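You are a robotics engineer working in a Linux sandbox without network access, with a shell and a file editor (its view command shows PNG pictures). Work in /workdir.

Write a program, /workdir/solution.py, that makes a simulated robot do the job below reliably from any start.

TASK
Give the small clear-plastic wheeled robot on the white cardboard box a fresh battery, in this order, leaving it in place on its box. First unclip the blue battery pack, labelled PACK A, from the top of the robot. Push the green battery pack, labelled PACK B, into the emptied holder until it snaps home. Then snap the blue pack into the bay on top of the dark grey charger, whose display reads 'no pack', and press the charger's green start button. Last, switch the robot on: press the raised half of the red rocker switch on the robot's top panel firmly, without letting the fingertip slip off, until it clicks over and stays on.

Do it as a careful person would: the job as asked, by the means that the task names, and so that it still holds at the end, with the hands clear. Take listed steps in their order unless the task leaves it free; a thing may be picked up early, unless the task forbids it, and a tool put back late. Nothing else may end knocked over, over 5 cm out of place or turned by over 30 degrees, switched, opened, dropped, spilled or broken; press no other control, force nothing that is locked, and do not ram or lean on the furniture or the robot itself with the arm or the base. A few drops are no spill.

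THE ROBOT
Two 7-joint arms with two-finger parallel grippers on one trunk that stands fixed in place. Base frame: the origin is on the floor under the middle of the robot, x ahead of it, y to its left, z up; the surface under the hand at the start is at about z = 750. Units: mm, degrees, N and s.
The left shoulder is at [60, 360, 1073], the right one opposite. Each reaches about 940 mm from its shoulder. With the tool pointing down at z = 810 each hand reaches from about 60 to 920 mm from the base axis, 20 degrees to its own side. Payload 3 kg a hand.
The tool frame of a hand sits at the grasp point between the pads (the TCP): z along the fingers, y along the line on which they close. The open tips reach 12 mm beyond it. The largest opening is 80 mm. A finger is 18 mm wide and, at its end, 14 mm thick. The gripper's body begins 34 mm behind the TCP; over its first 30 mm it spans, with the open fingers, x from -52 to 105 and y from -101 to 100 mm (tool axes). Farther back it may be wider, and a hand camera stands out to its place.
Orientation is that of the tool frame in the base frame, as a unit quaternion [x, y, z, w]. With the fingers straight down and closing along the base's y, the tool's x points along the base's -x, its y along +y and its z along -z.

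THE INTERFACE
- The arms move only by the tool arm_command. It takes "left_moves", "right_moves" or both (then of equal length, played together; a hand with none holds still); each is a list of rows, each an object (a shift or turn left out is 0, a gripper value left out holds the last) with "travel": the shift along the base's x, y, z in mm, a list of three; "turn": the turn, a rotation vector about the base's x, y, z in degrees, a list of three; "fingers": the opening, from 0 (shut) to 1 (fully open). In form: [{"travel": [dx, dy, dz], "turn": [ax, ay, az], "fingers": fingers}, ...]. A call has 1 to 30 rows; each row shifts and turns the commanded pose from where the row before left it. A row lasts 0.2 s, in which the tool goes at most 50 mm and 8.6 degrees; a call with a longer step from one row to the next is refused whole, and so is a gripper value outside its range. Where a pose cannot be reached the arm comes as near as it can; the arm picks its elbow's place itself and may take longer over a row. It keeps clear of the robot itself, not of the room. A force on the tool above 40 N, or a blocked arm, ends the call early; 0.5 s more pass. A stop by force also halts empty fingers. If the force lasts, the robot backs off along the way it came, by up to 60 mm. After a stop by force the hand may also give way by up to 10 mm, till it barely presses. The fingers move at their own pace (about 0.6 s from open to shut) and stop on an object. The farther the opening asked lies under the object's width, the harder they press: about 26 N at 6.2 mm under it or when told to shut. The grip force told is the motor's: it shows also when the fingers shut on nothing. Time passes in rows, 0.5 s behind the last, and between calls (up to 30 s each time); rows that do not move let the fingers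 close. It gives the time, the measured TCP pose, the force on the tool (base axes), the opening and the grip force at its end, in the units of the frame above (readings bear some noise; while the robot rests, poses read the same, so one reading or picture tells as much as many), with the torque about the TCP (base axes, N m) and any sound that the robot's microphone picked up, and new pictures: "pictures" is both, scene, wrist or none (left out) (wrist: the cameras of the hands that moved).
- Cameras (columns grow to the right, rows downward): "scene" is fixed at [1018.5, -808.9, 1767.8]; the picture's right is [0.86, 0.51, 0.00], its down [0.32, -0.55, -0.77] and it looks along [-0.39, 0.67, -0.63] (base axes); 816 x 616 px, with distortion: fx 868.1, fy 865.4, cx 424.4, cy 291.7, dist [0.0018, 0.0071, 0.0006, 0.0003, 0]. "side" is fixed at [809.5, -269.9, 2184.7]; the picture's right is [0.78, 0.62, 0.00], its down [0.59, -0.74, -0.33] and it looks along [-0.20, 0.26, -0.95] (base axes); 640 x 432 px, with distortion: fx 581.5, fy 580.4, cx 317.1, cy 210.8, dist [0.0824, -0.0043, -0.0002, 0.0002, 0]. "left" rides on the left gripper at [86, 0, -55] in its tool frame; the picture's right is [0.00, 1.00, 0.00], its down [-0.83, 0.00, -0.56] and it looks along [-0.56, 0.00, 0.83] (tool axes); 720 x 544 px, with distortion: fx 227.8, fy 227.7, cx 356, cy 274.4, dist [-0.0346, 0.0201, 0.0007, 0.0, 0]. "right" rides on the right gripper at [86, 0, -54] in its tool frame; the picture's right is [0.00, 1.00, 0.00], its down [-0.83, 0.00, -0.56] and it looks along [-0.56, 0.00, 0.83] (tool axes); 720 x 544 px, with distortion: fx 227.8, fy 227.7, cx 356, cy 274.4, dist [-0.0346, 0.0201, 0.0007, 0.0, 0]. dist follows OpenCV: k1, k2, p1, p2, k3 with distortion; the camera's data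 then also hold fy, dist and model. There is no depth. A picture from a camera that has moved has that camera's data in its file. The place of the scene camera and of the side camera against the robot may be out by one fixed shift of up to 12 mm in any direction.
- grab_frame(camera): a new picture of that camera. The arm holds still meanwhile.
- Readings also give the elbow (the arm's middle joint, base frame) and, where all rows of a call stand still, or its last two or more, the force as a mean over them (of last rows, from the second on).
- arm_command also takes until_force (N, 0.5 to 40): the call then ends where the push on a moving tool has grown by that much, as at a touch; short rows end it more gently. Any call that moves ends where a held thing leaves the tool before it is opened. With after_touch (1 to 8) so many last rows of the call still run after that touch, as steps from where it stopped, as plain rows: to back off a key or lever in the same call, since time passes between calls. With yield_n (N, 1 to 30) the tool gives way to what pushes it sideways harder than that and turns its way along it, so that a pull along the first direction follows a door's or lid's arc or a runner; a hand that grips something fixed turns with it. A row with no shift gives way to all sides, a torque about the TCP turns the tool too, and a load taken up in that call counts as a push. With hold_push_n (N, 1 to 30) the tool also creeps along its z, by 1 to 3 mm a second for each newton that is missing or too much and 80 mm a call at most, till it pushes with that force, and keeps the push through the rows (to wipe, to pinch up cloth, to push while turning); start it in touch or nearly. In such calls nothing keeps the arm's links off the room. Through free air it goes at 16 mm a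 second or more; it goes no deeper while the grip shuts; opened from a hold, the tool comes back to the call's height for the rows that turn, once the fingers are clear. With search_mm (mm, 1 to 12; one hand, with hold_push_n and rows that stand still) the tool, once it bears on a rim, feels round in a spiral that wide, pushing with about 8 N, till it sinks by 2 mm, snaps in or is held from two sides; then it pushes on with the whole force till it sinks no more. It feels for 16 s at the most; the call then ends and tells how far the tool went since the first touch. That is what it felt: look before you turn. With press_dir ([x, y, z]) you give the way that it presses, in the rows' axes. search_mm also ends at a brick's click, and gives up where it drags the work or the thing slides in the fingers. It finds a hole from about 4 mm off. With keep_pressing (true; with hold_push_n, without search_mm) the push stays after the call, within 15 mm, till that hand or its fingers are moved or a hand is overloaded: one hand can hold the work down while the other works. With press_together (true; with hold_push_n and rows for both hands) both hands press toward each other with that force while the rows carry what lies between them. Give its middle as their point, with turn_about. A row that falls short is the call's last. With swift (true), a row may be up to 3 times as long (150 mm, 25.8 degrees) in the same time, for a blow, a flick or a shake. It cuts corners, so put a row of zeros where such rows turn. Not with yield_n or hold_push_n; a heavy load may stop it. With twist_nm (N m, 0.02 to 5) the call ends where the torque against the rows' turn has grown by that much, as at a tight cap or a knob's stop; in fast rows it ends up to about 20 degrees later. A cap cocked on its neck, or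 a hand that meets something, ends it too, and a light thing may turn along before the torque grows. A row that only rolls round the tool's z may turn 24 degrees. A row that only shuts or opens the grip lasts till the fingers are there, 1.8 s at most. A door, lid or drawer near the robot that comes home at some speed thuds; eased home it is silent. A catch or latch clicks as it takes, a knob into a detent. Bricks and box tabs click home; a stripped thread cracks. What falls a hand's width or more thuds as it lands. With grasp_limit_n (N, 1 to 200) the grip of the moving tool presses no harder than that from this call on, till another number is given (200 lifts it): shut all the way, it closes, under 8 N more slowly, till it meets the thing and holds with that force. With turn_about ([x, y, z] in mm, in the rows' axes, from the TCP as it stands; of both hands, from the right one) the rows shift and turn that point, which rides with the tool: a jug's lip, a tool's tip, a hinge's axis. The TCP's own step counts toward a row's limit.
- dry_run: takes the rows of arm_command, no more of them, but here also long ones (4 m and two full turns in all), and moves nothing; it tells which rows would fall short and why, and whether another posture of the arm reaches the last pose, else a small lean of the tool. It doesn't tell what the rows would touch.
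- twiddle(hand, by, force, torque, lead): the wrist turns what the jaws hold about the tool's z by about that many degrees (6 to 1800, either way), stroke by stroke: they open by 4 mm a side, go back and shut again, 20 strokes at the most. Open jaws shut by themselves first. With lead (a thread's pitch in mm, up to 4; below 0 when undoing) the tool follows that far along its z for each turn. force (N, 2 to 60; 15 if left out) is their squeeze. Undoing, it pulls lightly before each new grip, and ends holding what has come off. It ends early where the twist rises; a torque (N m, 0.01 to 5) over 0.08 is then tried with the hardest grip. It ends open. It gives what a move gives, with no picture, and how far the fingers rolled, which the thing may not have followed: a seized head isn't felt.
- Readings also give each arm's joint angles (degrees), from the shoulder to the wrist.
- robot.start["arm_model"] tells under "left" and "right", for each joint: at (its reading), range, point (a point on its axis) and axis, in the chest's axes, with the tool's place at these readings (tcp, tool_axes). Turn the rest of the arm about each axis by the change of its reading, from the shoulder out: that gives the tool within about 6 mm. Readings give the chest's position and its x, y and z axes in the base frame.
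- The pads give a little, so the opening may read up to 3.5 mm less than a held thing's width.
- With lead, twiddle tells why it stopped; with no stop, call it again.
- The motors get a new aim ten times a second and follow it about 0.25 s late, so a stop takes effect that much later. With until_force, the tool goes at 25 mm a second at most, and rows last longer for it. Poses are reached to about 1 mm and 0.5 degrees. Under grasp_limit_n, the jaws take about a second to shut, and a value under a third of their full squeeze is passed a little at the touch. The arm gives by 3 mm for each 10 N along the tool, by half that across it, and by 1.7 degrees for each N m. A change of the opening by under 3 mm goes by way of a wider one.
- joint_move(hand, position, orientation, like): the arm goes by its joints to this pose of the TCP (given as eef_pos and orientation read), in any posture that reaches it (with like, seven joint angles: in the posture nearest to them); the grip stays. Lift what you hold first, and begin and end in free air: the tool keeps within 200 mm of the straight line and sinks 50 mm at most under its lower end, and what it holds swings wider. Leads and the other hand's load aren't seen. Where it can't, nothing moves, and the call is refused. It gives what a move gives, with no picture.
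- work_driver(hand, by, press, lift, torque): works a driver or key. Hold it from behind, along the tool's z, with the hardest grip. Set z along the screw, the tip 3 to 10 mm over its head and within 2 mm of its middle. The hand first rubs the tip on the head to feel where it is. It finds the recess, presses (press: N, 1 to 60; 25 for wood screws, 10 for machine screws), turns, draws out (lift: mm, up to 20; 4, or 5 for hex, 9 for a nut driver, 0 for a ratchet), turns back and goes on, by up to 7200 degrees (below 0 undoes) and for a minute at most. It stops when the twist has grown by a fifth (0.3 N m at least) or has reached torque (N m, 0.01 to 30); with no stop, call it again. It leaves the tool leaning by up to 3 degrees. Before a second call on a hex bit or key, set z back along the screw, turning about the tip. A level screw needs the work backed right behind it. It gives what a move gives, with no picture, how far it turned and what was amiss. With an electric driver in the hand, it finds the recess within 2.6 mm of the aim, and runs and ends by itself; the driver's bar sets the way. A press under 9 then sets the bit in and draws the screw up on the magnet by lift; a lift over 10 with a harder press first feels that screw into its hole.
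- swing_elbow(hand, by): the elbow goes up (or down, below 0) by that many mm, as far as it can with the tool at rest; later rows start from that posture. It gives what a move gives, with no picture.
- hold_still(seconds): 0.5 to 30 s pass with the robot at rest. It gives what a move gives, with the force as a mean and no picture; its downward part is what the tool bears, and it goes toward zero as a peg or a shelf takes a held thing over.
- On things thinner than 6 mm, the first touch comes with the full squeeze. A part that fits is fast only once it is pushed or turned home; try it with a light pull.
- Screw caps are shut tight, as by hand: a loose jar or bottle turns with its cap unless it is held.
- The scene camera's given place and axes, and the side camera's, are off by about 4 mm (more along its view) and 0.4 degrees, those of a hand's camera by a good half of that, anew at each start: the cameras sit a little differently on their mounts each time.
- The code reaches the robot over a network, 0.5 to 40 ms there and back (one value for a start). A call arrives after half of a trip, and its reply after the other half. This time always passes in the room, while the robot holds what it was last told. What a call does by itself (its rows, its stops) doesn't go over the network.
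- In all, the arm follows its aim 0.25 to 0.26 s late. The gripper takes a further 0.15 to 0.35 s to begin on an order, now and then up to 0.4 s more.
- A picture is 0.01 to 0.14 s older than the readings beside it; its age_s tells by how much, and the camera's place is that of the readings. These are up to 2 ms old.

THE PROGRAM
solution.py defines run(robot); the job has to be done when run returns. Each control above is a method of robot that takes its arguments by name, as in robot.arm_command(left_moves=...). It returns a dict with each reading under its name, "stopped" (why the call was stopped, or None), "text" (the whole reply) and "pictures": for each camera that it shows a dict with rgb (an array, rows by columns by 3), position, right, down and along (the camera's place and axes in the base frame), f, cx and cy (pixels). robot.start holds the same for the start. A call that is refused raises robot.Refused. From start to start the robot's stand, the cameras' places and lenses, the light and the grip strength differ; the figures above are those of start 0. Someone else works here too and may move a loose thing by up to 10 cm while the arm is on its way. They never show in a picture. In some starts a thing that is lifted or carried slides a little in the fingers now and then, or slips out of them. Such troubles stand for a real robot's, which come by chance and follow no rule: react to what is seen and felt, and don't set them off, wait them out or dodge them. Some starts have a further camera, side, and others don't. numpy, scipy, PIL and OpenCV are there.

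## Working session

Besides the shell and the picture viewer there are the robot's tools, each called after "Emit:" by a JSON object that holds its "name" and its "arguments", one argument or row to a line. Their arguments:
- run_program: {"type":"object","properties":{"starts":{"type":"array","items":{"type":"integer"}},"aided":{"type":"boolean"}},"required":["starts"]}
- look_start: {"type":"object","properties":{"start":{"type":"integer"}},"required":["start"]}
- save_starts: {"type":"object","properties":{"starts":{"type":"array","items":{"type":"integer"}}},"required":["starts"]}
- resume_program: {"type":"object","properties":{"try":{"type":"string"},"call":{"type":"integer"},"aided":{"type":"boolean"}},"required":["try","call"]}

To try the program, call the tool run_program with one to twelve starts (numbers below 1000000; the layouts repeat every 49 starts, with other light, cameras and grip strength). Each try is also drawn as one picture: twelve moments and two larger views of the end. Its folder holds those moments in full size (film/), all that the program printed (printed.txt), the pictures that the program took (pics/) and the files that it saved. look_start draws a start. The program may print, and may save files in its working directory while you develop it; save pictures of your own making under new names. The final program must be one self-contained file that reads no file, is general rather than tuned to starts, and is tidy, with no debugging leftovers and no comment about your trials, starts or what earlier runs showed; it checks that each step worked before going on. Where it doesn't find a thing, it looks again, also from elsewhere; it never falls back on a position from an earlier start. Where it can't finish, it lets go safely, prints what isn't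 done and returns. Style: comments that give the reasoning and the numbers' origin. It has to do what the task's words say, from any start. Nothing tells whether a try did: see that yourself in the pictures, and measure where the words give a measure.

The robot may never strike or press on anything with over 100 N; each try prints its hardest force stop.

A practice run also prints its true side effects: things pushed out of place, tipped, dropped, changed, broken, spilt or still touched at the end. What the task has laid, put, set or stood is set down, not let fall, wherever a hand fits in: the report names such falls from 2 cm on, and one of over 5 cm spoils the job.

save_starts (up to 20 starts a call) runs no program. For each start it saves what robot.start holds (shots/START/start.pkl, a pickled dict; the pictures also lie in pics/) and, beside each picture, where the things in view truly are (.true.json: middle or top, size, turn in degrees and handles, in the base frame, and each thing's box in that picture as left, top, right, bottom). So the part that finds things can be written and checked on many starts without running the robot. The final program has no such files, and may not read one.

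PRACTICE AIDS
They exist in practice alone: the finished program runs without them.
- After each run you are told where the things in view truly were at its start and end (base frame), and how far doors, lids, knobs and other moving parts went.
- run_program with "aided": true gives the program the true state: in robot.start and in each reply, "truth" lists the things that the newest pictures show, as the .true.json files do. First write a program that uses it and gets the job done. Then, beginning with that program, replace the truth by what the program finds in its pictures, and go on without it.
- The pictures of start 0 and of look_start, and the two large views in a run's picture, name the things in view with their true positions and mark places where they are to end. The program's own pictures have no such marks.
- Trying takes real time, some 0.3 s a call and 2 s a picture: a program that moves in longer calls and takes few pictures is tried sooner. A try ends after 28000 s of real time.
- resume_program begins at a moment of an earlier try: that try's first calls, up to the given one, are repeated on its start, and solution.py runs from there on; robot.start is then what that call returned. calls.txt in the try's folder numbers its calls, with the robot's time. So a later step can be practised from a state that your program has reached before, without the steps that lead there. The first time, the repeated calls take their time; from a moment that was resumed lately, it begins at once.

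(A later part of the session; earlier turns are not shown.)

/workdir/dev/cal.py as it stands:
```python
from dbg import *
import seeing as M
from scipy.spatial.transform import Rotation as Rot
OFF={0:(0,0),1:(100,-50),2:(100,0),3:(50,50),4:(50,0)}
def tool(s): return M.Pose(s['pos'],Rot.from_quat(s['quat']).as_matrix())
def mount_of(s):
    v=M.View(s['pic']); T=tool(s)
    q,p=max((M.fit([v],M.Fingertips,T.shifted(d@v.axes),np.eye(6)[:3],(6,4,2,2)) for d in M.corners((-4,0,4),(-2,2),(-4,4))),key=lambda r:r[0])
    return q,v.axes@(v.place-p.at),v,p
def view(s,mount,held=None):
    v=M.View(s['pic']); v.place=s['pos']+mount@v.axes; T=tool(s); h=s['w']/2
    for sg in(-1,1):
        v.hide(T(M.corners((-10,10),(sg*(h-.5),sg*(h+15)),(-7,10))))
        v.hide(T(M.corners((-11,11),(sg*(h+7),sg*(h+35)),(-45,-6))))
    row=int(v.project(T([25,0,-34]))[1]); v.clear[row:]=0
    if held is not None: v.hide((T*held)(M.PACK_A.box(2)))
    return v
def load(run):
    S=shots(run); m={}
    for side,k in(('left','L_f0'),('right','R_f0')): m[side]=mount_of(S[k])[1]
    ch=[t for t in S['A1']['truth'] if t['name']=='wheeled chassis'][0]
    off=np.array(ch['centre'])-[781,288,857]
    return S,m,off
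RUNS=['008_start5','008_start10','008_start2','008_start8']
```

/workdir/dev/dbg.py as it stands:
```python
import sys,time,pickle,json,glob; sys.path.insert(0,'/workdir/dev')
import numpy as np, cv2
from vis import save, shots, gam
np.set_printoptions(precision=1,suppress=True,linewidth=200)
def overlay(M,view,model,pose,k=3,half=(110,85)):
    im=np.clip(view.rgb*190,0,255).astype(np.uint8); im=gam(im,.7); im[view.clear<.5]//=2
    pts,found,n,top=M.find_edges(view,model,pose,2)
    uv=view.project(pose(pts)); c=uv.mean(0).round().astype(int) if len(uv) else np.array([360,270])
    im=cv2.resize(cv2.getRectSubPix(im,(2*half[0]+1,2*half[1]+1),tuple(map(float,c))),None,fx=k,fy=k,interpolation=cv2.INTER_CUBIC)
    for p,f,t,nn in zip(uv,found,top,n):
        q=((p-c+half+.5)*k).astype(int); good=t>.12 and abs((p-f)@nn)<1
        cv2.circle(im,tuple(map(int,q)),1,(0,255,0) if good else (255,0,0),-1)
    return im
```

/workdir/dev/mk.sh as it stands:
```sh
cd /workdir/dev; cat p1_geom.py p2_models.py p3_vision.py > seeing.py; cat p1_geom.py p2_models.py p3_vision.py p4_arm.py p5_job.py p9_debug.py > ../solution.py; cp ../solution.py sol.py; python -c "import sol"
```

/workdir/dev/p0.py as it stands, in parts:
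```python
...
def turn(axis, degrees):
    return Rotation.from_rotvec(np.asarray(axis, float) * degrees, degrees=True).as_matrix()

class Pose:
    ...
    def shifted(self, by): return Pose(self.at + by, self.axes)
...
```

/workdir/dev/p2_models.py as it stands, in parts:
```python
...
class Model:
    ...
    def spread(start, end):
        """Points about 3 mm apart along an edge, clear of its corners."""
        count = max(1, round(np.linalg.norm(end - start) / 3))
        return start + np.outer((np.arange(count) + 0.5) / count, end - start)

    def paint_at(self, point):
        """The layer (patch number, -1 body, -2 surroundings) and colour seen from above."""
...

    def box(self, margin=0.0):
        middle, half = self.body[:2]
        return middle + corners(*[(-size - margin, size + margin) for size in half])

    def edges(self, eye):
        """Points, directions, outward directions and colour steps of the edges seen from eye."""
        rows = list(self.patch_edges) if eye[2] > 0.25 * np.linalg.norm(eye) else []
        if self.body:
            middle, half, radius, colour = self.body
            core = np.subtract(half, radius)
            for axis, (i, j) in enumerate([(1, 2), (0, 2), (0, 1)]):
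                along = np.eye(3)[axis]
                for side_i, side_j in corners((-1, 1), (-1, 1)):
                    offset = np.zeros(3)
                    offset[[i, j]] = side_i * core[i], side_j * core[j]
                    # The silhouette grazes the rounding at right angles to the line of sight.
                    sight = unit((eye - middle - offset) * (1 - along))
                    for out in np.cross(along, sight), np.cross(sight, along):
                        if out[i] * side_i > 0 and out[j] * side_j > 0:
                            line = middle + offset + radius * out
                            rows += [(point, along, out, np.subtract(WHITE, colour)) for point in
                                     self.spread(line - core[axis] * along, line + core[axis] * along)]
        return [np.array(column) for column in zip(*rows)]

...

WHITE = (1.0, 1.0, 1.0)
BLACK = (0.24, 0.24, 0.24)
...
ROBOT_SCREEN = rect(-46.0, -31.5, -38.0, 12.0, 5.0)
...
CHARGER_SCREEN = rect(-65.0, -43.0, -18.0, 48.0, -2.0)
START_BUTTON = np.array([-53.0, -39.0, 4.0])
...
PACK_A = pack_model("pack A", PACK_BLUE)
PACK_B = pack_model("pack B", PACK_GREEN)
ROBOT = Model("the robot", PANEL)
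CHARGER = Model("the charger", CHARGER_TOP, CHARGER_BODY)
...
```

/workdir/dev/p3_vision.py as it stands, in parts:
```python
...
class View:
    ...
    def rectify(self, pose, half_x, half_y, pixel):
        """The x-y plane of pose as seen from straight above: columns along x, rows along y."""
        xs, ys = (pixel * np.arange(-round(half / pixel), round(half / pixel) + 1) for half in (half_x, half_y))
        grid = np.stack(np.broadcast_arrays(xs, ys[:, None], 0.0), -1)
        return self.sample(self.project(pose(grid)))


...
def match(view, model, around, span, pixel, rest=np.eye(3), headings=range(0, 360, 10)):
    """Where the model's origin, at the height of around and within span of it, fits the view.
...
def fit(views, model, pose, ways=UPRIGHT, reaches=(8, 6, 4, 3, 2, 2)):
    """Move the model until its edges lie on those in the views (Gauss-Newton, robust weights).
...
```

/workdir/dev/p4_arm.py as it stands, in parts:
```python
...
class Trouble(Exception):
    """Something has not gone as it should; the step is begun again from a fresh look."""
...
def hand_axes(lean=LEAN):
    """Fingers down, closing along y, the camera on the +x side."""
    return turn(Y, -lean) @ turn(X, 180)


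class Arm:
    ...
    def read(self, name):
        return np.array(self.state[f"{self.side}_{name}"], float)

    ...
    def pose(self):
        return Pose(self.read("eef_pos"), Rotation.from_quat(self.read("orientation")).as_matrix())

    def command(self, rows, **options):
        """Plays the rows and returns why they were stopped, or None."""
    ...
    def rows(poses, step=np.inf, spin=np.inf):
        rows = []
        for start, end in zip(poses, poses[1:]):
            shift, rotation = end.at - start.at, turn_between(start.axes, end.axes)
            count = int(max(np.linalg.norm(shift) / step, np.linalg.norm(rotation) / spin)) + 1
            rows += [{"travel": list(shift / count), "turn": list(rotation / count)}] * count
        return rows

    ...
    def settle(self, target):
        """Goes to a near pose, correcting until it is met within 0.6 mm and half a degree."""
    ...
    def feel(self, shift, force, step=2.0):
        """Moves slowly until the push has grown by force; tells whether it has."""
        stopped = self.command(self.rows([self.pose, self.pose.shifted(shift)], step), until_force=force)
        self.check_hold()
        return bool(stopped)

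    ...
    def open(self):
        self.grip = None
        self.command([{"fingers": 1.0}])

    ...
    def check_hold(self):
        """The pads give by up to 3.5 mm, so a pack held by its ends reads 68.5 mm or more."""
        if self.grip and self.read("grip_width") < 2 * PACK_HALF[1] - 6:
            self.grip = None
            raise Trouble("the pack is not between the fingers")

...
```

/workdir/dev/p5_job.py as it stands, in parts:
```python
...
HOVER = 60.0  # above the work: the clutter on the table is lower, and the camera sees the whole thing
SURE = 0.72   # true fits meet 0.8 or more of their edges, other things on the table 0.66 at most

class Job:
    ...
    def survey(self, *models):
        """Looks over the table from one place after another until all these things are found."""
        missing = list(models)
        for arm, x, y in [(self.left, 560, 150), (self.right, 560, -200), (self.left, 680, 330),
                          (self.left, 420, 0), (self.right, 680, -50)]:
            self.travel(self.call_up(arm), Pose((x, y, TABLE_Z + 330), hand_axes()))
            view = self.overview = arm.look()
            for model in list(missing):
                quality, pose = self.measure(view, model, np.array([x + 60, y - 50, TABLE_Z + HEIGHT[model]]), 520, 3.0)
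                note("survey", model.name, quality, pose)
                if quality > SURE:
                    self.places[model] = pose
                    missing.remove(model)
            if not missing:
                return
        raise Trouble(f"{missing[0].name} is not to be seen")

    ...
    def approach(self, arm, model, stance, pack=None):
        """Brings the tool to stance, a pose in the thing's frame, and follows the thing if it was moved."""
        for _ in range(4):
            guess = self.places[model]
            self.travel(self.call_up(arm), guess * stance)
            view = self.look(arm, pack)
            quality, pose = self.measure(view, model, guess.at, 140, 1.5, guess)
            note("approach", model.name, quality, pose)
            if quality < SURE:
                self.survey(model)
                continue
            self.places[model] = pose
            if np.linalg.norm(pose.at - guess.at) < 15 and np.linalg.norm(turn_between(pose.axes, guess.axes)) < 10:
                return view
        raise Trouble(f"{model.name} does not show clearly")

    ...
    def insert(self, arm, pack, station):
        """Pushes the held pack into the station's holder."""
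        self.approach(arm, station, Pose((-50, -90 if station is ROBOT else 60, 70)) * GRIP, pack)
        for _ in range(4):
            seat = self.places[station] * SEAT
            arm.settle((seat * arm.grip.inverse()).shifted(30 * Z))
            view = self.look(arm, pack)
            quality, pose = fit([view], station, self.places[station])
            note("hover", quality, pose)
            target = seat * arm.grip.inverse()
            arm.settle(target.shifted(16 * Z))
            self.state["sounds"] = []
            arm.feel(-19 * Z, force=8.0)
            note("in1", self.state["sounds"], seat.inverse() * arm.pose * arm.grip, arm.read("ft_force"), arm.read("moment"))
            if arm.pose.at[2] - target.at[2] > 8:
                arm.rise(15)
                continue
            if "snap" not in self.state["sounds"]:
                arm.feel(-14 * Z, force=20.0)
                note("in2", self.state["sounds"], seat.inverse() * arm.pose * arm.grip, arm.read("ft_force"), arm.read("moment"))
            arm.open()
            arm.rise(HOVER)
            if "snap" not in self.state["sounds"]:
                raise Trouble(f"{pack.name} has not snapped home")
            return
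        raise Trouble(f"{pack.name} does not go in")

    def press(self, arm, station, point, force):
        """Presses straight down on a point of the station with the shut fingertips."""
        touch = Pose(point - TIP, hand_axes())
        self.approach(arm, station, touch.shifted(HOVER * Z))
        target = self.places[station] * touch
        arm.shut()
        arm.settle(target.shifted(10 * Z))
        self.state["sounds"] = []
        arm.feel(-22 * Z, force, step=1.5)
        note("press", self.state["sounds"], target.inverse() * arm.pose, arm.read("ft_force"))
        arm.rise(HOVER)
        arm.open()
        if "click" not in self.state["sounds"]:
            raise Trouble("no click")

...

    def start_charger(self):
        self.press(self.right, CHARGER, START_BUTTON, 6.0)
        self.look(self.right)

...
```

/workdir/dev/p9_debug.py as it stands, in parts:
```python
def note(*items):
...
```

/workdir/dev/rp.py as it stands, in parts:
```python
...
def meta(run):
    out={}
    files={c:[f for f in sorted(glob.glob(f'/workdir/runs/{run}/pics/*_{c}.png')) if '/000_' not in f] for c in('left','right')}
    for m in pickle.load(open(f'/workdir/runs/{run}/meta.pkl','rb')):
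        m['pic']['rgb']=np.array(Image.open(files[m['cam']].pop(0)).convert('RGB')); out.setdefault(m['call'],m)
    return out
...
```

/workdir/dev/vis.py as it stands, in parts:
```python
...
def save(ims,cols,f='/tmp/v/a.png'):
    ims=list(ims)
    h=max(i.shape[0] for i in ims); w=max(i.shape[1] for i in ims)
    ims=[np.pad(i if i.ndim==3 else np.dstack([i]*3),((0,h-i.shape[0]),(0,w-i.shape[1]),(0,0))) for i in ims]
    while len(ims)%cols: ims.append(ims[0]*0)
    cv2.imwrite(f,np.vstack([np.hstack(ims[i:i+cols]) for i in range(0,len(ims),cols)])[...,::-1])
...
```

```bash
cd /workdir/dev; python - <<'E'
s=open('p2_models.py').read()
s=s.replace('''                            rows += [(point, along, out, np.subtract(WHITE, colour)) for point in
                                     self.spread(line - core[axis] * along, line + core[axis] * along)]''','''                            for point in self.spread(line - core[axis] * along, line + core[axis] * along):
                                rows.append((point, along, out, self.rim_step(point)))''')
s=s.replace('''    def box(self''','''    def rim_step(self, point):
        """A vivid rim is told by its hue, which fades against white and black alike."""
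        colour = self.paint_at(0.9 * point)[1] if point[2] > self.body[0][2] else self.body[3]
        hue = np.subtract(colour, np.mean(colour))
        return MIX * np.subtract(WHITE, colour) - (1 - MIX) * hue if np.linalg.norm(hue) > 0.2 else np.subtract(WHITE, colour)

    def box(self''')
s=s.replace("WHITE = (1.0","MIX = 0.0\nWHITE = (1.0")
open('p2_models.py','w').write(s)
E
sh mk.sh; cat > t10.py <<'E'
from cal import *
import collections
D=[load(r) for r in RUNS]
for mix in (1,0.15,0):
  M.MIX=mix; print('MIX',mix)
  E=collections.defaultdict(list); rng=np.random.default_rng(0)
  for S,m,off in D:
    for k in S:
        if k[0]=='A' or k=='open': mod,P,ways=M.PACK_A,M.Pose(np.array([824,282,930])+off),M.UPRIGHT
        elif k[0]=='E' or k=='in': mod,P,ways=M.PACK_A,M.Pose([t['centre'] for t in S[k]['truth'] if t['name']=='battery pack'][0]),M.ANY_WAY
        elif k[0]=='B': mod,P,ways=M.PACK_B,M.Pose(np.array([525,-65,763])+off,M.turn(M.Z,24)),M.UPRIGHT
        else: continue
        v=view(S[k],m[S[k]['cam']])
        q,p=M.fit([v],mod,M.Pose(P.at+rng.uniform(-2,2,3),M.turn(M.Z,rng.uniform(-3,3))@P.axes),ways)
        E['E' if k[0]=='E' else k].append([q,*(p.at-P.at),p.heading-P.heading,p.tilt])
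  np.set_printoptions(precision=2)
  for k,e in E.items():
    e=np.array(e)
    if k in('B0','B1','B2','A0','A2','A5','A6','A8','open','E','in'): print('  ',k,len(e),'mean',e.mean(0),'sd',e.std(0)[1:4],'minq %.2f'%e[:,0].min())
E
python t10.py
```

```text
MIX 1
   B0 4 mean [ 0.93 -0.12  0.19  0.76 -0.02  0.  ] sd [0.23 0.32 0.45] minq 0.88
   B1 4 mean [ 0.98 -0.07 -0.01  0.14  0.04  0.  ] sd [0.12 0.15 0.26] minq 0.97
   B2 4 mean [0.98 0.19 0.21 0.67 0.05 0.  ] sd [0.32 0.28 0.09] minq 0.96
   A0 4 mean [ 0.85 -0.04  0.41  0.82  0.04  0.  ] sd [0.37 0.29 0.61] minq 0.81
   A2 4 mean [ 0.61 -2.12  0.16  4.81  0.01  0.  ] sd [1.36 0.35 3.25] minq 0.57
   A5 4 mean [ 0.77  1.35 -0.33  4.68  0.05  0.  ] sd [0.24 0.14 0.82] minq 0.74
   A6 2 mean [ 0.52  5.06  0.38  7.53 -0.04  0.  ] sd [0.02 0.05 0.07] minq 0.50
   A8 2 mean [ 0.61 -9.38 -0.37  8.74  0.1   0.  ] sd [0.14 0.13 0.11] minq 0.60
   open 4 mean [0.53 1.65 0.06 2.41 0.07 0.  ] sd [1.49 0.69 2.78] minq 0.39
   E 20 mean [0.86 0.09 0.17 0.25 0.2  0.44] sd [0.29 0.31 0.4 ] minq 0.76
   in 4 mean [ 0.66  2.48  1.07  3.08 -0.19  4.19] sd [0.33 0.77 0.17] minq 0.59
MIX 0.15
   B0 4 mean [ 0.93 -0.2   0.17  0.36 -0.05  0.  ] sd [0.22 0.29 0.41] minq 0.88
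   B1 4 mean [ 0.98 -0.12 -0.01 -0.03  0.04  0.  ] sd [0.11 0.16 0.2 ] minq 0.97
   B2 4 mean [0.98 0.13 0.19 0.55 0.04 0.  ] sd [0.3  0.27 0.07] minq 0.97
   A0 4 mean [ 0.85 -0.06  0.41  0.8   0.04  0.  ] sd [0.38 0.31 0.52] minq 0.82
   A2 4 mean [ 0.61 -2.75  0.15  6.16  0.01  0.  ] sd [0.42 0.39 0.23] minq 0.56
   A5 4 mean [ 0.82  1.2  -0.39  4.11  0.02  0.  ] sd [0.32 0.27 1.19] minq 0.74
   A6 2 mean [ 0.55  4.42  0.26  6.06 -0.01  0.  ] sd [0.04 0.08 0.06] minq 0.52
   A8 2 mean [ 0.63 -8.96 -0.35  8.31  0.07  0.  ] sd [0.13 0.15 0.15] minq 0.61
   open 4 mean [ 0.62  0.22 -0.01 -0.02  0.09  0.  ] sd [0.07 0.09 0.31] minq 0.55
   E 20 mean [0.89 0.07 0.17 0.22 0.19 0.44] sd [0.29 0.31 0.39] minq 0.78
   in 4 mean [ 0.67  2.44  0.61  3.03 -0.16  4.02] sd [0.35 1.27 0.2 ] minq 0.60
MIX 0
   B0 4 mean [ 0.92 -0.72  0.17 -1.68 -0.02  0.  ] sd [0.25 0.3  0.88] minq 0.88
   B1 4 mean [ 0.97 -0.29 -0.01 -0.68  0.07  0.  ] sd [0.06 0.17 0.13] minq 0.97
   B2 4 mean [ 0.97 -0.23  0.12  0.06 -0.02  0.  ] sd [0.13 0.21 0.24] minq 0.95
   A0 4 mean [ 0.95 -0.1   0.39  0.98  0.06  0.  ] sd [0.38 0.24 0.6 ] minq 0.89
   A2 4 mean [ 0.93 -0.2   0.19  0.23  0.07  0.  ] sd [0.15 0.32 0.54] minq 0.91
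   A5 4 mean [ 0.98  0.12  0.18 -0.09 -0.03  0.  ] sd [0.27 0.15 0.48] minq 0.98
   A6 2 mean [0.81 1.25 0.31 0.6  0.17 0.  ] sd [0.06 0.19 0.14] minq 0.81
   A8 2 mean [ 0.82 -1.35 -0.3   1.07  0.44  0.  ] sd [0.46 0.11 0.15] minq 0.80
   open 4 mean [0.85 0.33 0.02 0.09 0.11 0.  ] sd [0.21 0.06 0.47] minq 0.77
   E 20 mean [0.94 0.07 0.19 0.16 0.19 0.38] sd [0.32 0.32 0.43] minq 0.89
   in 4 mean [ 0.83 -0.12  0.31 -0.51  0.15  1.2 ] sd [0.27 0.35 0.16] minq 0.73
```

```bash
cd /workdir/dev; python - <<'E'
s=open('p2_models.py').read()
s=s.replace("return MIX * np.subtract(WHITE, colour) - (1 - MIX) * hue if","return -hue if").replace("MIX = 0.0\n","")
open('p2_models.py','w').write(s)
s=open('p4_arm.py').read()
old=s[s.index("        stopped = self.command(self.rows([self.pose, self.pose.shifted(shift)]"):s.index("        return bool(stopped)")]
s=s.replace(old,'''        end = self.pose.shifted(shift)
        stopped = self.command(self.rows([self.pose, end], step), until_force=force)
        if not stopped and np.linalg.norm(self.pose.at - end.at) > 2:
            # A stop takes the load off by itself; without one the arm stays sprung against the work.
            self.command(self.rows([end, self.pose], 10.0))
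        self.check_hold()
''')
open('p4_arm.py','w').write(s)
s=open('p5_job.py').read()
s=s.replace("""[(self.left, 560, 150), (self.right, 560, -200), (self.left, 680, 330),
                          (self.left, 420, 0), (self.right, 680, -50)]:""","""[(self.left, 600, 200), (self.right, 560, -200), (self.left, 680, 330),
                          (self.left, 420, 0), (self.right, 620, -50)]:""").replace("TABLE_Z + 330","TABLE_Z + 420")
s=s.replace("quality > SURE","quality > SURE[model]").replace("quality < SURE","quality < SURE[model]")
s=s.replace("SURE = 0.72   #","SURE = {ROBOT: 0.6, CHARGER: 0.6, PACK_A: 0.72, PACK_B: 0.72}  #")
s=s.replace("arm.feel(-14 * Z, force=20.0)","arm.feel(-20 * Z, force=18.0)")
s=s.replace("arm.feel(-22 * Z, force, step=1.5)","arm.feel(-24 * Z, force, step=1.0)").replace("arm.settle(target.shifted(10 * Z))","arm.settle(target.shifted(6 * Z))")
a=s.index("    def start_charger"); b=s.index("def run")
s=s[:a]+'''    def lettering(self, arm, station, screen):
        """The height in mm of what is lit on a display."""
        low, high = screen.min(0), screen.max(0)
        view = self.approach(arm, station, Pose((-60, 0, 85), hand_axes()))
        rgb, _ = view.rectify(self.places[station] * Pose((low + high) / 2), *((high - low)[:2] / 2 - 1), 0.25)
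        lit = (rgb[..., 1] > 0.7) & (rgb[..., 1] > 1.1 * rgb[..., 0])
        height = 0.25 * np.sum(lit.mean(0) > 0.1)
        note("lettering", height, float(lit.mean()), float(rgb[..., 1].max()))
        return height

    def start_charger(self):
        before = self.lettering(self.right, CHARGER, CHARGER_SCREEN)
        for _ in range(4):
            self.press(self.right, CHARGER, START_BUTTON, 10.0)
            if self.lettering(self.right, CHARGER, CHARGER_SCREEN) < 0.88 * before:
                return
        raise Trouble("not charging")

    def switch_on(self):
        self.press(self.left, ROBOT, np.array([-72.5, 37.0, 10.5]), 10.0)
        if self.lettering(self.left, ROBOT, ROBOT_SCREEN) < 2:
            raise Trouble("dark")


'''+s[b:]
open('p5_job.py','w').write(s)
E
sh mk.sh
```

```text
(no output)
```

Emit:
{"name": "run_program", "arguments": {
  "starts": [102,103,104,105,106,107,108,109]
}}

```text
start 102: the program ran to its end; ended at 184 s after 103 calls; force stops 0; side effects: none; picture: runs/014_start102/film.png
truly, at the start (base frame, mm): wheeled chassis middle [831.0, 288.0, 857.0], turned -90.0 degrees; pack charger middle [613.0, -200.0, 774.0], turned -90.0 degrees; charger start button middle [583.0, -239.0, 785.0], slid to -0.0 (shut 0.0, open 2.0); chassis power switch middle [808.0, 316.0, 924.0], turned to -12.0 degrees (shut -12.0, open 12.0); speed dial middle [807.0, 250.0, 928.0], turned to 0.0 degrees (shut 0.0, open 270.0); kick button middle [804.0, 276.0, 922.0], slid to -0.0 (shut 0.0, open 2.0); roller button middle [804.0, 296.0, 922.0], slid to -0.0 (shut 0.0, open 2.0); zero button middle [836.0, 312.0, 922.0], slid to -0.0 (shut 0.0, open 2.0); battery pack middle [874.0, 282.0, 930.0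], turned -90.0 degrees; wooden gear middle [758.0, 331.0, 837.0], turned to 0.0 degrees (shut 0.0, open 360.0); dribbler roller middle [760.0, 280.0, 828.0], turned to -0.0 degrees (shut 0.0, open 360.0); orange ball middle [575.0, 280.0, 785.0], turned -90.0 degrees
truly, at the end (base frame, mm): wheeled chassis middle [832.0, 287.0, 857.0], turned -90.0 degrees; pack charger middle [612.0, -200.0, 774.0], turned -90.0 degrees; charger start button middle [582.0, -239.0, 785.0], slid to -0.0 (shut 0.0, open 2.0); chassis power switch middle [809.0, 316.0, 924.0], turned to 12.0 degrees (shut -12.0, open 12.0); blue spare wheel middle [560.0, 415.0, 758.0], turned -90.0 degrees; board on its block middle [560.0, -390.0, 757.0], turned -90.0 degrees; orange ball middle [575.0, 280.0, 785.0], turned -90.0 degrees; soldering iron middle [652.0, -530.0, 791.0], turned 0.0 degrees; white spare wheel middle [585.0, 490.0, 758.0], turned -90.0 degrees; motor lead middle [541.0, -293.0, 751.0], turned -65.0 degrees; parts dish middle [575.0, 280.0, 767.0], turned -90.0 degrees; pack charger plug middle [740.0, -360.0, 835.0], turned -90.0 degrees; roller button middle [805.0, 296.0, 922.0], slid to -0.0 (shut 0.0, open 2.0); wooden gear middle [758.0, 331.0, 837.0], turned to 0.0 degrees (shut 0.0, open 360.0); soldering switch middle [580.0, -698.0, 829.0], turned to -12.0 degrees (shut -12.0, open 12.0); battery pack middle [636.0, -200.0, 800.0], turned -90.0 degrees
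truly, parts that move: charger start button slides from 0 (shut) to 2 (open) mm: -0 at the start, -0 to 1.6 on the way, -0 at the end; chassis power switch turns from -12 (shut) to 12 (open) degrees: -12 at the start, -12 to 12 on the way, 12 at the end; speed dial turns from 0 (shut) to 270 (open) degrees: 0 at the start, 0 to 0 on the way, 0 at the end; kick button slides from 0 (shut) to 2 (open) mm: -0 at the start, -0 to -0 on the way, -0 at the end; roller button slides from 0 (shut) to 2 (open) mm: -0 at the start, -0 to -0 on the way, -0 at the end; zero button slides from 0 (shut) to 2 (open) mm: -0 at the start, -0 to -0 on the way, -0 at the end; wooden gear turns from 0 (shut) to 360 (open) degrees: 0 at the start, 0 to 0 on the way, 0 at the end; dribbler roller turns from 0 (shut) to 360 (open) degrees: -0 at the start, -0 to -0 on the way, -0 at the end

start 103: the program ran to its end; ended at 199 s after 110 calls; force stops 0; side effects: none; picture: runs/014_start103/film.png
truly, at the start (base frame, mm): wheeled chassis middle [781.0, 288.0, 857.0], turned -90.0 degrees; pack charger middle [562.0, -200.0, 774.0], turned -90.0 degrees; charger start button middle [533.0, -239.0, 785.0], slid to -0.0 (shut 0.0, open 2.0); chassis power switch middle [758.0, 316.0, 924.0], turned to -12.0 degrees (shut -12.0, open 12.0); roller button middle [754.0, 296.0, 922.0], slid to -0.0 (shut 0.0, open 2.0); kick button middle [754.0, 276.0, 922.0], slid to -0.0 (shut 0.0, open 2.0); speed dial middle [757.0, 250.0, 928.0], turned to 0.0 degrees (shut 0.0, open 270.0); zero button middle [786.0, 312.0, 922.0], slid to -0.0 (shut 0.0, open 2.0)
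truly, at the end (base frame, mm): wheeled chassis middle [782.0, 286.0, 857.0], turned -90.0 degrees; pack charger middle [562.0, -200.0, 774.0], turned -90.0 degrees; charger start button middle [533.0, -239.0, 785.0], slid to -0.0 (shut 0.0, open 2.0); chassis power switch middle [758.0, 315.0, 924.0], turned to 12.0 degrees (shut -12.0, open 12.0); blue spare wheel middle [510.0, 415.0, 758.0], turned -90.0 degrees; orange ball middle [525.0, 280.0, 785.0], turned -90.0 degrees; board on its block middle [510.0, -390.0, 757.0], turned -90.0 degrees; soldering iron middle [601.0, -530.0, 791.0], turned 0.0 degrees; pack charger plug middle [690.0, -360.0, 835.0], turned -90.0 degrees; white spare wheel middle [535.0, 490.0, 758.0], turned -90.0 degrees; roller button middle [754.0, 295.0, 922.0], slid to -0.0 (shut 0.0, open 2.0); kick button middle [754.0, 275.0, 922.0], slid to -0.0 (shut 0.0, open 2.0); motor lead middle [491.0, -293.0, 751.0], turned -65.0 degrees; parts dish middle [525.0, 280.0, 767.0], turned -90.0 degrees; wooden gear middle [708.0, 331.0, 837.0], turned to 0.0 degrees (shut 0.0, open 360.0); speed dial middle [757.0, 249.0, 928.0], turned to 0.0 degrees (shut 0.0, open 270.0)
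truly, parts that move: charger start button slides from 0 (shut) to 2 (open) mm: -0 at the start, -0 to 1.8 on the way, -0 at the end; chassis power switch turns from -12 (shut) to 12 (open) degrees: -12 at the start, -12 to 12 on the way, 12 at the end; roller button slides from 0 (shut) to 2 (open) mm: -0 at the start, -0 to -0 on the way, -0 at the end; kick button slides from 0 (shut) to 2 (open) mm: -0 at the start, -0 to -0 on the way, -0 at the end; speed dial turns from 0 (shut) to 270 (open) degrees: 0 at the start, 0 to 0 on the way, 0 at the end; zero button slides from 0 (shut) to 2 (open) mm: -0 at the start, -0 to -0 on the way, -0 at the end; soldering switch turns from -12 (shut) to 12 (open) degrees: -12 at the start, -12 to -12 on the way, -12 at the end; dribbler roller turns from 0 (shut) to 360 (open) degrees: -0 at the start, -0 to -0 on the way, -0 at the end

start 104: the program ran to its end; ended at 205 s after 120 calls; force stops 0; side effects: none; picture: runs/014_start104/film.png
truly, at the start (base frame, mm): wheeled chassis middle [881.0, 238.0, 857.0], turned -90.0 degrees; pack charger middle [662.0, -250.0, 774.0], turned -90.0 degrees; charger start button middle [633.0, -289.0, 785.0], slid to -0.0 (shut 0.0, open 2.0); chassis power switch middle [858.0, 266.0, 924.0], turned to -12.0 degrees (shut -12.0, open 12.0); roller button middle [854.0, 246.0, 922.0], slid to -0.0 (shut 0.0, open 2.0); kick button middle [854.0, 226.0, 922.0], slid to -0.0 (shut 0.0, open 2.0); speed dial middle [857.0, 200.0, 928.0], turned to 0.0 degrees (shut 0.0, open 270.0); orange ball middle [625.0, 230.0, 785.0], turned -90.0 degrees; zero button middle [886.0, 262.0, 922.0], slid to -0.0 (shut 0.0, open 2.0); parts dish middle [625.0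, 230.0, 767.0], turned -90.0 degrees
truly, at the end (base frame, mm): wheeled chassis middle [882.0, 238.0, 857.0], turned -90.0 degrees; pack charger middle [662.0, -250.0, 774.0], turned -90.0 degrees; charger start button middle [633.0, -289.0, 785.0], slid to -0.0 (shut 0.0, open 2.0); chassis power switch middle [859.0, 266.0, 924.0], turned to -12.0 degrees (shut -12.0, open 12.0); battery pack middle [687.0, -250.0, 800.0], turned -90.0 degrees; motor lead middle [591.0, -343.0, 751.0], turned -65.0 degrees; wood offcut middle [731.0, -153.0, 751.0], turned -90.0 degrees; board on its block middle [610.0, -440.0, 757.0], turned -90.0 degrees; pack charger plug middle [790.0, -410.0, 835.0], turned -90.0 degrees; hex key middle [730.0, -70.0, 752.0], turned -85.0 degrees; pack charger cord middle [728.0, -455.0, 756.0]; red spare wheel middle [640.0, 40.0, 758.0], turned -90.0 degrees; wood offcut middle [753.0, 10.0, 751.0], turned -50.0 degrees; soldering iron middle [701.0, -580.0, 791.0], turned 0.0 degrees; iron rest middle [732.0, -580.0, 776.0], turned -90.0 degrees; wheel brush middle [620.0, 125.0, 767.0], turned -10.0 degrees
truly, parts that move: charger start button slides from 0 (shut) to 2 (open) mm: -0 at the start, -0 to 1.9 on the way, -0 at the end; chassis power switch turns from -12 (shut) to 12 (open) degrees: -12 at the start, -12 to -12 on the way, -12 at the end; roller button slides from 0 (shut) to 2 (open) mm: -0 at the start, -0 to -0 on the way, -0 at the end; kick button slides from 0 (shut) to 2 (open) mm: -0 at the start, -0 to -0 on the way, -0 at the end; speed dial turns from 0 (shut) to 270 (open) degrees: 0 at the start, 0 to 0 on the way, 0 at the end; zero button slides from 0 (shut) to 2 (open) mm: -0 at the start, -0 to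 -0 on the way, -0 at the end; wooden gear turns from 0 (shut) to 360 (open) degrees: 0 at the start, 0 to 0 on the way, 0 at the end; dribbler roller turns from 0 (shut) to 360 (open) degrees: -0 at the start, -0 to -0 on the way, -0 at the end
TROUBLE start_charger not charging

start 105: the program ran to its end; ended at 201 s after 111 calls; force stops 0; side effects: none; picture: runs/014_start105/film.png
truly, at the start (base frame, mm): wheeled chassis middle [881.0, 288.0, 857.0], turned -90.0 degrees; pack charger middle [662.0, -200.0, 774.0], turned -90.0 degrees; charger start button middle [633.0, -239.0, 785.0], slid to -0.0 (shut 0.0, open 2.0); chassis power switch middle [858.0, 316.0, 924.0], turned to -12.0 degrees (shut -12.0, open 12.0); roller button middle [854.0, 296.0, 922.0], slid to -0.0 (shut 0.0, open 2.0); kick button middle [854.0, 276.0, 922.0], slid to -0.0 (shut 0.0, open 2.0); orange ball middle [625.0, 280.0, 785.0], turned -90.0 degrees; speed dial middle [857.0, 250.0, 928.0], turned to 0.0 degrees (shut 0.0, open 270.0); pack charger plug middle [790.0, -360.0, 835.0], turned -90.0 degrees
truly, at the end (base frame, mm): wheeled chassis middle [882.0, 287.0, 857.0], turned -90.0 degrees; pack charger middle [661.0, -200.0, 774.0], turned -90.0 degrees; charger start button middle [632.0, -239.0, 785.0], slid to -0.0 (shut 0.0, open 2.0); chassis power switch middle [859.0, 315.0, 924.0], turned to 12.0 degrees (shut -12.0, open 12.0); blue spare wheel middle [610.0, 415.0, 758.0], turned -90.0 degrees; board on its block middle [610.0, -390.0, 757.0], turned -90.0 degrees; orange ball middle [625.0, 280.0, 785.0], turned -90.0 degrees; motor lead middle [591.0, -293.0, 751.0], turned -65.0 degrees; white spare wheel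 middle [635.0, 490.0, 758.0], turned -90.0 degrees; soldering iron middle [701.0, -530.0, 791.0], turned 0.0 degrees; parts dish middle [625.0, 280.0, 767.0], turned -90.0 degrees; pack charger plug middle [790.0, -360.0, 835.0], turned -90.0 degrees; soldering switch middle [630.0, -698.0, 829.0], turned to -12.0 degrees (shut -12.0, open 12.0); battery pack middle [686.0, -200.0, 800.0], turned -90.0 degrees
truly, parts that move: charger start button slides from 0 (shut) to 2 (open) mm: -0 at the start, -0 to 1.8 on the way, -0 at the end; chassis power switch turns from -12 (shut) to 12 (open) degrees: -12 at the start, -12 to 12 on the way, 12 at the end; roller button slides from 0 (shut) to 2 (open) mm: -0 at the start, -0 to -0 on the way, -0 at the end; kick button slides from 0 (shut) to 2 (open) mm: -0 at the start, -0 to -0 on the way, -0 at the end; speed dial turns from 0 (shut) to 270 (open) degrees: 0 at the start, 0 to 0 on the way, 0 at the end; soldering switch turns from -12 (shut) to 12 (open) degrees: -12 at the start, -12 to -12 on the way, -12 at the end; zero button slides from 0 (shut) to 2 (open) mm: -0 at the start, -0 to -0 on the way, -0 at the end; dribbler roller turns from 0 (shut) to 360 (open) degrees: -0 at the start, -0 to -0 on the way, -0 at the end

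start 106: the program ran to its end; ended at 177 s after 94 calls; force stops 0; side effects: none; picture: runs/014_start106/film.png
truly, at the start (base frame, mm): wheeled chassis middle [831.0, 338.0, 857.0], turned -90.0 degrees; pack charger middle [612.0, -150.0, 774.0], turned -90.0 degrees; charger start button middle [583.0, -189.0, 785.0], slid to -0.0 (shut 0.0, open 2.0); chassis power switch middle [808.0, 366.0, 924.0], turned to -12.0 degrees (shut -12.0, open 12.0); pack charger plug middle [740.0, -310.0, 835.0], turned -90.0 degrees
truly, at the end (base frame, mm): wheeled chassis middle [832.0, 337.0, 857.0], turned -90.0 degrees; pack charger middle [612.0, -150.0, 774.0], turned -90.0 degrees; charger start button middle [583.0, -189.0, 785.0], slid to -0.0 (shut 0.0, open 2.0); chassis power switch middle [809.0, 365.0, 924.0], turned to 12.0 degrees (shut -12.0, open 12.0); orange ball middle [575.0, 330.0, 785.0], turned -90.0 degrees; soldering iron middle [651.0, -480.0, 791.0], turned 0.0 degrees; blue spare wheel middle [560.0, 465.0, 758.0], turned -90.0 degrees; board on its block middle [560.0, -340.0, 757.0], turned -90.0 degrees; parts dish middle [575.0, 330.0, 767.0], turned -90.0 degrees; soldering switch middle [580.0, -648.0, 829.0], turned to -12.0 degrees (shut -12.0, open 12.0); white spare wheel middle [585.0, 540.0, 758.0], turned -90.0 degrees; roller button middle [805.0, 345.0, 922.0], slid to -0.0 (shut 0.0, open 2.0); pack charger plug middle [740.0, -310.0, 835.0], turned -90.0 degrees; wheel brush middle [570.0, 225.0, 767.0], turned -10.0 degrees; motor lead middle [541.0, -243.0, 751.0], turned -65.0 degrees; kick button middle [805.0, 325.0, 922.0], slid to -0.0 (shut 0.0, open 2.0)
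truly, parts that move: charger start button slides from 0 (shut) to 2 (open) mm: -0 at the start, -0 to 1.8 on the way, -0 at the end; chassis power switch turns from -12 (shut) to 12 (open) degrees: -12 at the start, -12 to 12 on the way, 12 at the end; soldering switch turns from -12 (shut) to 12 (open) degrees: -12 at the start, -12 to -12 on the way, -12 at the end; heat dial turns from 0 (shut) to 270 (open) degrees: 135 at the start, 135 to 135 on the way, 135 at the end; speed dial turns from 0 (shut) to 270 (open) degrees: 0 at the start, 0 to 0 on the way, 0 at the end; kick button slides from 0 (shut) to 2 (open) mm: -0 at the start, -0 to -0 on the way, -0 at the end; roller button slides from 0 (shut) to 2 (open) mm: -0 at the start, -0 to -0 on the way, -0 at the end; zero button slides from 0 (shut) to 2 (open) mm: -0 at the start, -0 to -0 on the way, -0 at the end

start 107: the program ran to its end; ended at 196 s after 107 calls; force stops 0; side effects: none; picture: runs/014_start107/film.png
truly, at the start (base frame, mm): wheeled chassis middle [831.0, 288.0, 857.0], turned -90.0 degrees; pack charger middle [612.0, -200.0, 774.0], turned -90.0 degrees; charger start button middle [583.0, -239.0, 785.0], slid to -0.0 (shut 0.0, open 2.0); chassis power switch middle [808.0, 316.0, 924.0], turned to -12.0 degrees (shut -12.0, open 12.0); speed dial middle [807.0, 250.0, 928.0], turned to 0.0 degrees (shut 0.0, open 270.0); roller button middle [804.0, 296.0, 922.0], slid to -0.0 (shut 0.0, open 2.0); kick button middle [804.0, 276.0, 922.0], slid to -0.0 (shut 0.0, open 2.0); zero button middle [836.0, 312.0, 922.0], slid to -0.0 (shut 0.0, open 2.0)
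truly, at the end (base frame, mm): wheeled chassis middle [832.0, 288.0, 857.0], turned -90.0 degrees; pack charger middle [611.0, -201.0, 774.0], turned -90.0 degrees; charger start button middle [582.0, -240.0, 785.0], slid to -0.0 (shut 0.0, open 2.0); chassis power switch middle [809.0, 316.0, 924.0], turned to 12.0 degrees (shut -12.0, open 12.0); blue spare wheel middle [560.0, 415.0, 758.0], turned -90.0 degrees; orange ball middle [575.0, 280.0, 785.0], turned -90.0 degrees; board on its block middle [560.0, -390.0, 757.0], turned -90.0 degrees; soldering iron middle [651.0, -530.0, 791.0], turned 0.0 degrees; white spare wheel middle [585.0, 490.0, 758.0], turned -90.0 degrees; motor lead middle [541.0, -293.0, 751.0], turned -65.0 degrees; parts dish middle [575.0, 280.0, 767.0], turned -90.0 degrees; pack charger plug middle [740.0, -360.0, 835.0], turned -90.0 degrees; roller button middle [805.0, 296.0, 922.0], slid to -0.0 (shut 0.0, open 2.0); wooden gear middle [758.0, 331.0, 837.0], turned to 0.0 degrees (shut 0.0, open 360.0); battery pack middle [636.0, -201.0, 800.0], turned -90.0 degrees; soldering switch middle [580.0, -698.0, 829.0], turned to -12.0 degrees (shut -12.0, open 12.0)
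truly, parts that move: charger start button slides from 0 (shut) to 2 (open) mm: -0 at the start, -0 to 1.7 on the way, -0 at the end; chassis power switch turns from -12 (shut) to 12 (open) degrees: -12 at the start, -12 to 12 on the way, 12 at the end; speed dial turns from 0 (shut) to 270 (open) degrees: 0 at the start, 0 to 0 on the way, 0 at the end; roller button slides from 0 (shut) to 2 (open) mm: -0 at the start, -0 to -0 on the way, -0 at the end; kick button slides from 0 (shut) to 2 (open) mm: -0 at the start, -0 to -0 on the way, -0 at the end; zero button slides from 0 (shut) to 2 (open) mm: -0 at the start, -0 to -0 on the way, -0 at the end; soldering switch turns from -12 (shut) to 12 (open) degrees: -12 at the start, -12 to -12 on the way, -12 at the end; dribbler roller turns from 0 (shut) to 360 (open) degrees: -0 at the start, -0 to -0 on the way, -0 at the end

start 108: the program ran to its end; ended at 197 s after 106 calls; force stops 0; side effects: none; picture: runs/014_start108/film.png
truly, at the start (base frame, mm): wheeled chassis middle [781.0, 288.0, 857.0], turned -90.0 degrees; pack charger middle [563.0, -200.0, 774.0], turned -90.0 degrees; charger start button middle [533.0, -239.0, 785.0], slid to -0.0 (shut 0.0, open 2.0); chassis power switch middle [758.0, 316.0, 924.0], turned to -12.0 degrees (shut -12.0, open 12.0); roller button middle [754.0, 296.0, 922.0], slid to -0.0 (shut 0.0, open 2.0); kick button middle [754.0, 276.0, 922.0], slid to -0.0 (shut 0.0, open 2.0); speed dial middle [757.0, 250.0, 928.0], turned to 0.0 degrees (shut 0.0, open 270.0); zero button middle [786.0, 312.0, 922.0], slid to -0.0 (shut 0.0, open 2.0); battery pack middle [824.0, 282.0, 930.0], turned -90.0 degrees; wooden gear middle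 [708.0, 331.0, 837.0], turned to 0.0 degrees (shut 0.0, open 360.0); pack charger plug middle [690.0, -360.0, 835.0], turned -90.0 degrees; wood offcut middle [631.0, -103.0, 751.0], turned -90.0 degrees; dribbler roller middle [710.0, 280.0, 828.0], turned to -0.0 degrees (shut 0.0, open 360.0); hex key middle [630.0, -20.0, 752.0], turned -85.0 degrees; spare battery pack middle [525.0, -65.0, 763.0], turned -66.0 degrees; spoked wheel middle [729.0, 361.0, 806.0], turned to 0.0 degrees (shut 0.0, open 360.0)
truly, at the end (base frame, mm): wheeled chassis middle [782.0, 288.0, 857.0], turned -90.0 degrees; pack charger middle [562.0, -200.0, 774.0], turned -90.0 degrees; charger start button middle [533.0, -239.0, 785.0], slid to -0.0 (shut 0.0, open 2.0); chassis power switch middle [759.0, 316.0, 924.0], turned to 12.0 degrees (shut -12.0, open 12.0); blue spare wheel middle [510.0, 415.0, 758.0], turned -90.0 degrees; orange ball middle [525.0, 280.0, 785.0], turned -90.0 degrees; pack charger plug middle [690.0, -360.0, 835.0], turned -90.0 degrees; board on its block middle [510.0, -390.0, 757.0], turned -90.0 degrees; soldering iron middle [602.0, -530.0, 791.0], turned 0.0 degrees; white spare wheel middle [535.0, 490.0, 758.0], turned -90.0 degrees; roller button middle [755.0, 296.0, 922.0], slid to -0.0 (shut 0.0, open 2.0); kick button middle [755.0, 276.0, 922.0], slid to -0.0 (shut 0.0, open 2.0); parts dish middle [525.0, 280.0, 767.0], turned -90.0 degrees; motor lead middle [491.0, -293.0, 751.0], turned -65.0 degrees; wooden gear middle [709.0, 331.0, 838.0], turned to 0.0 degrees (shut 0.0, open 360.0); speed dial middle [758.0, 250.0, 928.0], turned to 0.0 degrees (shut 0.0, open 270.0)
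truly, parts that move: charger start button slides from 0 (shut) to 2 (open) mm: -0 at the start, -0 to 1.7 on the way, -0 at the end; chassis power switch turns from -12 (shut) to 12 (open) degrees: -12 at the start, -12 to 12 on the way, 12 at the end; roller button slides from 0 (shut) to 2 (open) mm: -0 at the start, -0 to -0 on the way, -0 at the end; kick button slides from 0 (shut) to 2 (open) mm: -0 at the start, -0 to -0 on the way, -0 at the end; speed dial turns from 0 (shut) to 270 (open) degrees: 0 at the start, 0 to 0 on the way, 0 at the end; zero button slides from 0 (shut) to 2 (open) mm: -0 at the start, -0 to -0 on the way, -0 at the end; wooden gear turns from 0 (shut) to 360 (open) degrees: 0 at the start, 0 to 0 on the way, 0 at the end; dribbler roller turns from 0 (shut) to 360 (open) degrees: -0 at the start, -0 to -0 on the way, -0 at the end

start 109: the program ran to its end; ended at 188 s after 101 calls; force stops 0; side effects: none; picture: runs/014_start109/film.png
truly, at the start (base frame, mm): wheeled chassis middle [881.0, 238.0, 857.0], turned -90.0 degrees; pack charger middle [662.0, -250.0, 774.0], turned -90.0 degrees; charger start button middle [633.0, -289.0, 785.0], slid to -0.0 (shut 0.0, open 2.0); chassis power switch middle [858.0, 266.0, 924.0], turned to -12.0 degrees (shut -12.0, open 12.0); roller button middle [854.0, 246.0, 922.0], slid to -0.0 (shut 0.0, open 2.0); kick button middle [854.0, 226.0, 922.0], slid to -0.0 (shut 0.0, open 2.0); speed dial middle [857.0, 200.0, 928.0], turned to 0.0 degrees (shut 0.0, open 270.0); orange ball middle [625.0, 230.0, 785.0], turned -90.0 degrees; zero button middle [886.0, 262.0, 922.0], slid to -0.0 (shut 0.0, open 2.0); wooden gear middle [808.0, 281.0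, 837.0], turned to 0.0 degrees (shut 0.0, open 360.0); parts dish middle [625.0, 230.0, 767.0], turned -90.0 degrees; dribbler roller middle [810.0, 229.0, 828.0], turned to -0.0 degrees (shut 0.0, open 360.0); blue spare wheel middle [610.0, 365.0, 758.0], turned -90.0 degrees; wheel brush middle [620.0, 125.0, 767.0], turned -10.0 degrees; battery pack middle [924.0, 232.0, 930.0], turned -90.0 degrees
truly, at the end (base frame, mm): wheeled chassis middle [883.0, 237.0, 857.0], turned -90.0 degrees; pack charger middle [662.0, -250.0, 774.0], turned -90.0 degrees; charger start button middle [633.0, -289.0, 785.0], slid to -0.0 (shut 0.0, open 2.0); chassis power switch middle [860.0, 265.0, 924.0], turned to 12.0 degrees (shut -12.0, open 12.0); board on its block middle [610.0, -440.0, 757.0], turned -90.0 degrees; blue spare wheel middle [610.0, 365.0, 758.0], turned -90.0 degrees; motor lead middle [591.0, -343.0, 751.0], turned -65.0 degrees; white spare wheel middle [635.0, 440.0, 758.0], turned -90.0 degrees; orange ball middle [625.0, 230.0, 785.0], turned -90.0 degrees; battery pack middle [687.0, -250.0, 800.0], turned -90.0 degrees; soldering iron middle [701.0, -580.0, 791.0], turned 0.0 degrees; pack charger plug middle [790.0, -410.0, 835.0], turned -90.0 degrees; parts dish middle [625.0, 230.0, 767.0], turned -90.0 degrees
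truly, parts that move: charger start button slides from 0 (shut) to 2 (open) mm: -0 at the start, -0 to 1.6 on the way, -0 at the end; chassis power switch turns from -12 (shut) to 12 (open) degrees: -12 at the start, -12 to 12 on the way, 12 at the end; roller button slides from 0 (shut) to 2 (open) mm: -0 at the start, -0 to -0 on the way, -0 at the end; kick button slides from 0 (shut) to 2 (open) mm: -0 at the start, -0 to -0 on the way, -0 at the end; speed dial turns from 0 (shut) to 270 (open) degrees: 0 at the start, 0 to 0 on the way, 0 at the end; zero button slides from 0 (shut) to 2 (open) mm: -0 at the start, -0 to -0 on the way, -0 at the end; wooden gear turns from 0 (shut) to 360 (open) degrees: 0 at the start, 0 to 0 on the way, 0 at the end; dribbler roller turns from 0 (shut) to 360 (open) degrees: -0 at the start, -0 to -0 on the way, -0 at the end
```

```bash
cd /workdir/runs; for r in 014_start*; do echo "$r: $(grep -E '^lettering' $r/log.txt | awk '{printf "%s ",$2}') | $(grep -E '^press' $r/log.txt | sed -E 's/press (\[[^]]*\]).*/\1/' | tr -d "' " | tr '\n' ' ') | B: $(grep -E 'pack B' $r/log.txt | sed -E 's/ r\[.*, / /; s/pack B //' | tr '\n' ' ') | $(grep -E '^in[12]' $r/log.txt | sed -E 's/ r\[.*//' | tr '\n' ' ')"; done; grep -h held 014_start*/log.txt | awk '{print $2}' | sort | head -3; grep -h held 014_*/log.txt | tr -d '[],r' | awk '{m=0;for(i=3;i<=8;i++){a=$i<0?-$i:$i; if(a>m)m=a}; if(m>2)print}'
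```

```text
014_start102: 16.25 13.50 7.00  | [click] [click]  | B: survey 0.84 [576.1, -63.5, 763.0] 23.9] approach 0.98 [574.8, -64.9, 762.9] 24.1]  | in1 [] [0.3, 0.0, 2.5] in2 ['snap'] [0.7, -0.1, -2.4] in1 ['snap'] [0.5, 0.3, 0.8] 
014_start103: 15.75 16.00 13.25 7.50  | [click,click] [click] [click]  | B: survey 0.92 [524.7, -66.2, 763.0] 22.9] approach 0.98 [524.9, -65.4, 762.8] 23.8]  | in1 [] [0.4, -0.3, 2.7] in2 ['snap'] [0.8, -0.1, -1.6] in1 ['snap'] [1.5, -0.5, -0.4] 
014_start104: 15.75 16.25 16.00 16.00 16.00  | [click] [click,click] [click,click] [click,click,click]  | B: survey 0.89 [625.0, -112.3, 763.0] 23.4] approach 0.98 [624.8, -114.9, 762.9] 23.8]  | in1 [] [0.9, 0.2, 2.2] in2 [] [1.7, -0.1, -2.5] in1 ['snap'] [0.6, -0.3, 0.3] 
014_start105: 16.50 16.25 13.75 7.25  | [click] [click] [click]  | B: survey 0.87 [627.4, -64.0, 763.0] 23.9] approach 0.98 [625.1, -65.0, 763.2] 24.1]  | in1 [] [0.1, -0.2, 2.7] in2 ['snap'] [1.8, -0.3, -1.9] in1 ['snap'] [0.2, 0.2, 0.4] 
014_start106: 16.00 13.00 7.50  | [click] [click]  | B: survey 0.82 [577.4, -12.8, 763.0] 23.9] approach 0.99 [575.0, -15.1, 762.8] 24.1]  | in1 [] [0.9, 0.3, 2.7] in2 ['snap'] [1.3, -0.0, -1.9] in1 ['snap'] [0.1, 0.4, -0.2] 
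014_start107: 16.25 16.25 13.50 6.75  | [click] [click] [click]  | B: survey 0.97 [577.5, -66.4, 763.0] 23.5] approach 0.96 [575.4, -65.0, 762.8] 23.9]  | in1 [] [-0.0, 0.7, 3.4] in2 ['snap'] [0.4, 0.8, -1.2] in1 ['snap'] [-0.6, -0.2, -0.2] 
014_start108: 16.00 16.25 13.50 7.25  | [click,click] [click,click,click] [click]  | B: survey 0.99 [525.1, -62.6, 763.0] 24.3] approach 0.98 [524.7, -64.8, 763.2] 23.8]  | in1 [] [-0.2, 0.3, 2.1] in2 ['snap'] [0.5, 0.8, -2.4] in1 ['snap'] [0.8, 0.0, 0.3] 
014_start109: 16.25 13.25 7.25  | [click] [click]  | B: survey 0.94 [625.9, -113.0, 763.0] 23.8] approach 0.99 [624.7, -115.0, 762.7] 23.9]  | in1 [] [-0.6, -0.4, 2.4] in2 ['snap'] [1.4, -0.6, -2.0] in1 ['snap'] [0.6, 0.4, -0.0] 
0.84
0.84
0.84
held 0.97 2.1 0.1 -1.9 -0.0 -0.2 -0.0
held 0.90 2.2 0.0 -2.0 0.1 -0.2 0.2
```

```bash
cd /workdir/dev; cat > t11.py <<'E'
from rp import *
import re
ims=[]
for run in sorted(glob.glob('/workdir/runs/014_*')):
    S=meta(run.split('/')[-1]); L=open(run+'/log.txt').read().splitlines(); last=None
    for l in L:
        m=re.match(r'  #(\d+).*pic',l)
        if m: last=int(m[1])
        if l.startswith('lettering') and S[last]['cam']=='right':
            im=S[last]['pic']['rgb'][270:335,290:400].copy(); im=cv2.resize(im,None,fx=1.5,fy=1.5); cv2.putText(im,run[-3:]+' '+l.split()[1],(2,12),0,.45,(255,255,0)); ims.append(im)
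save(ims,7)
E
python t11.py
```

```text
(no output)
```

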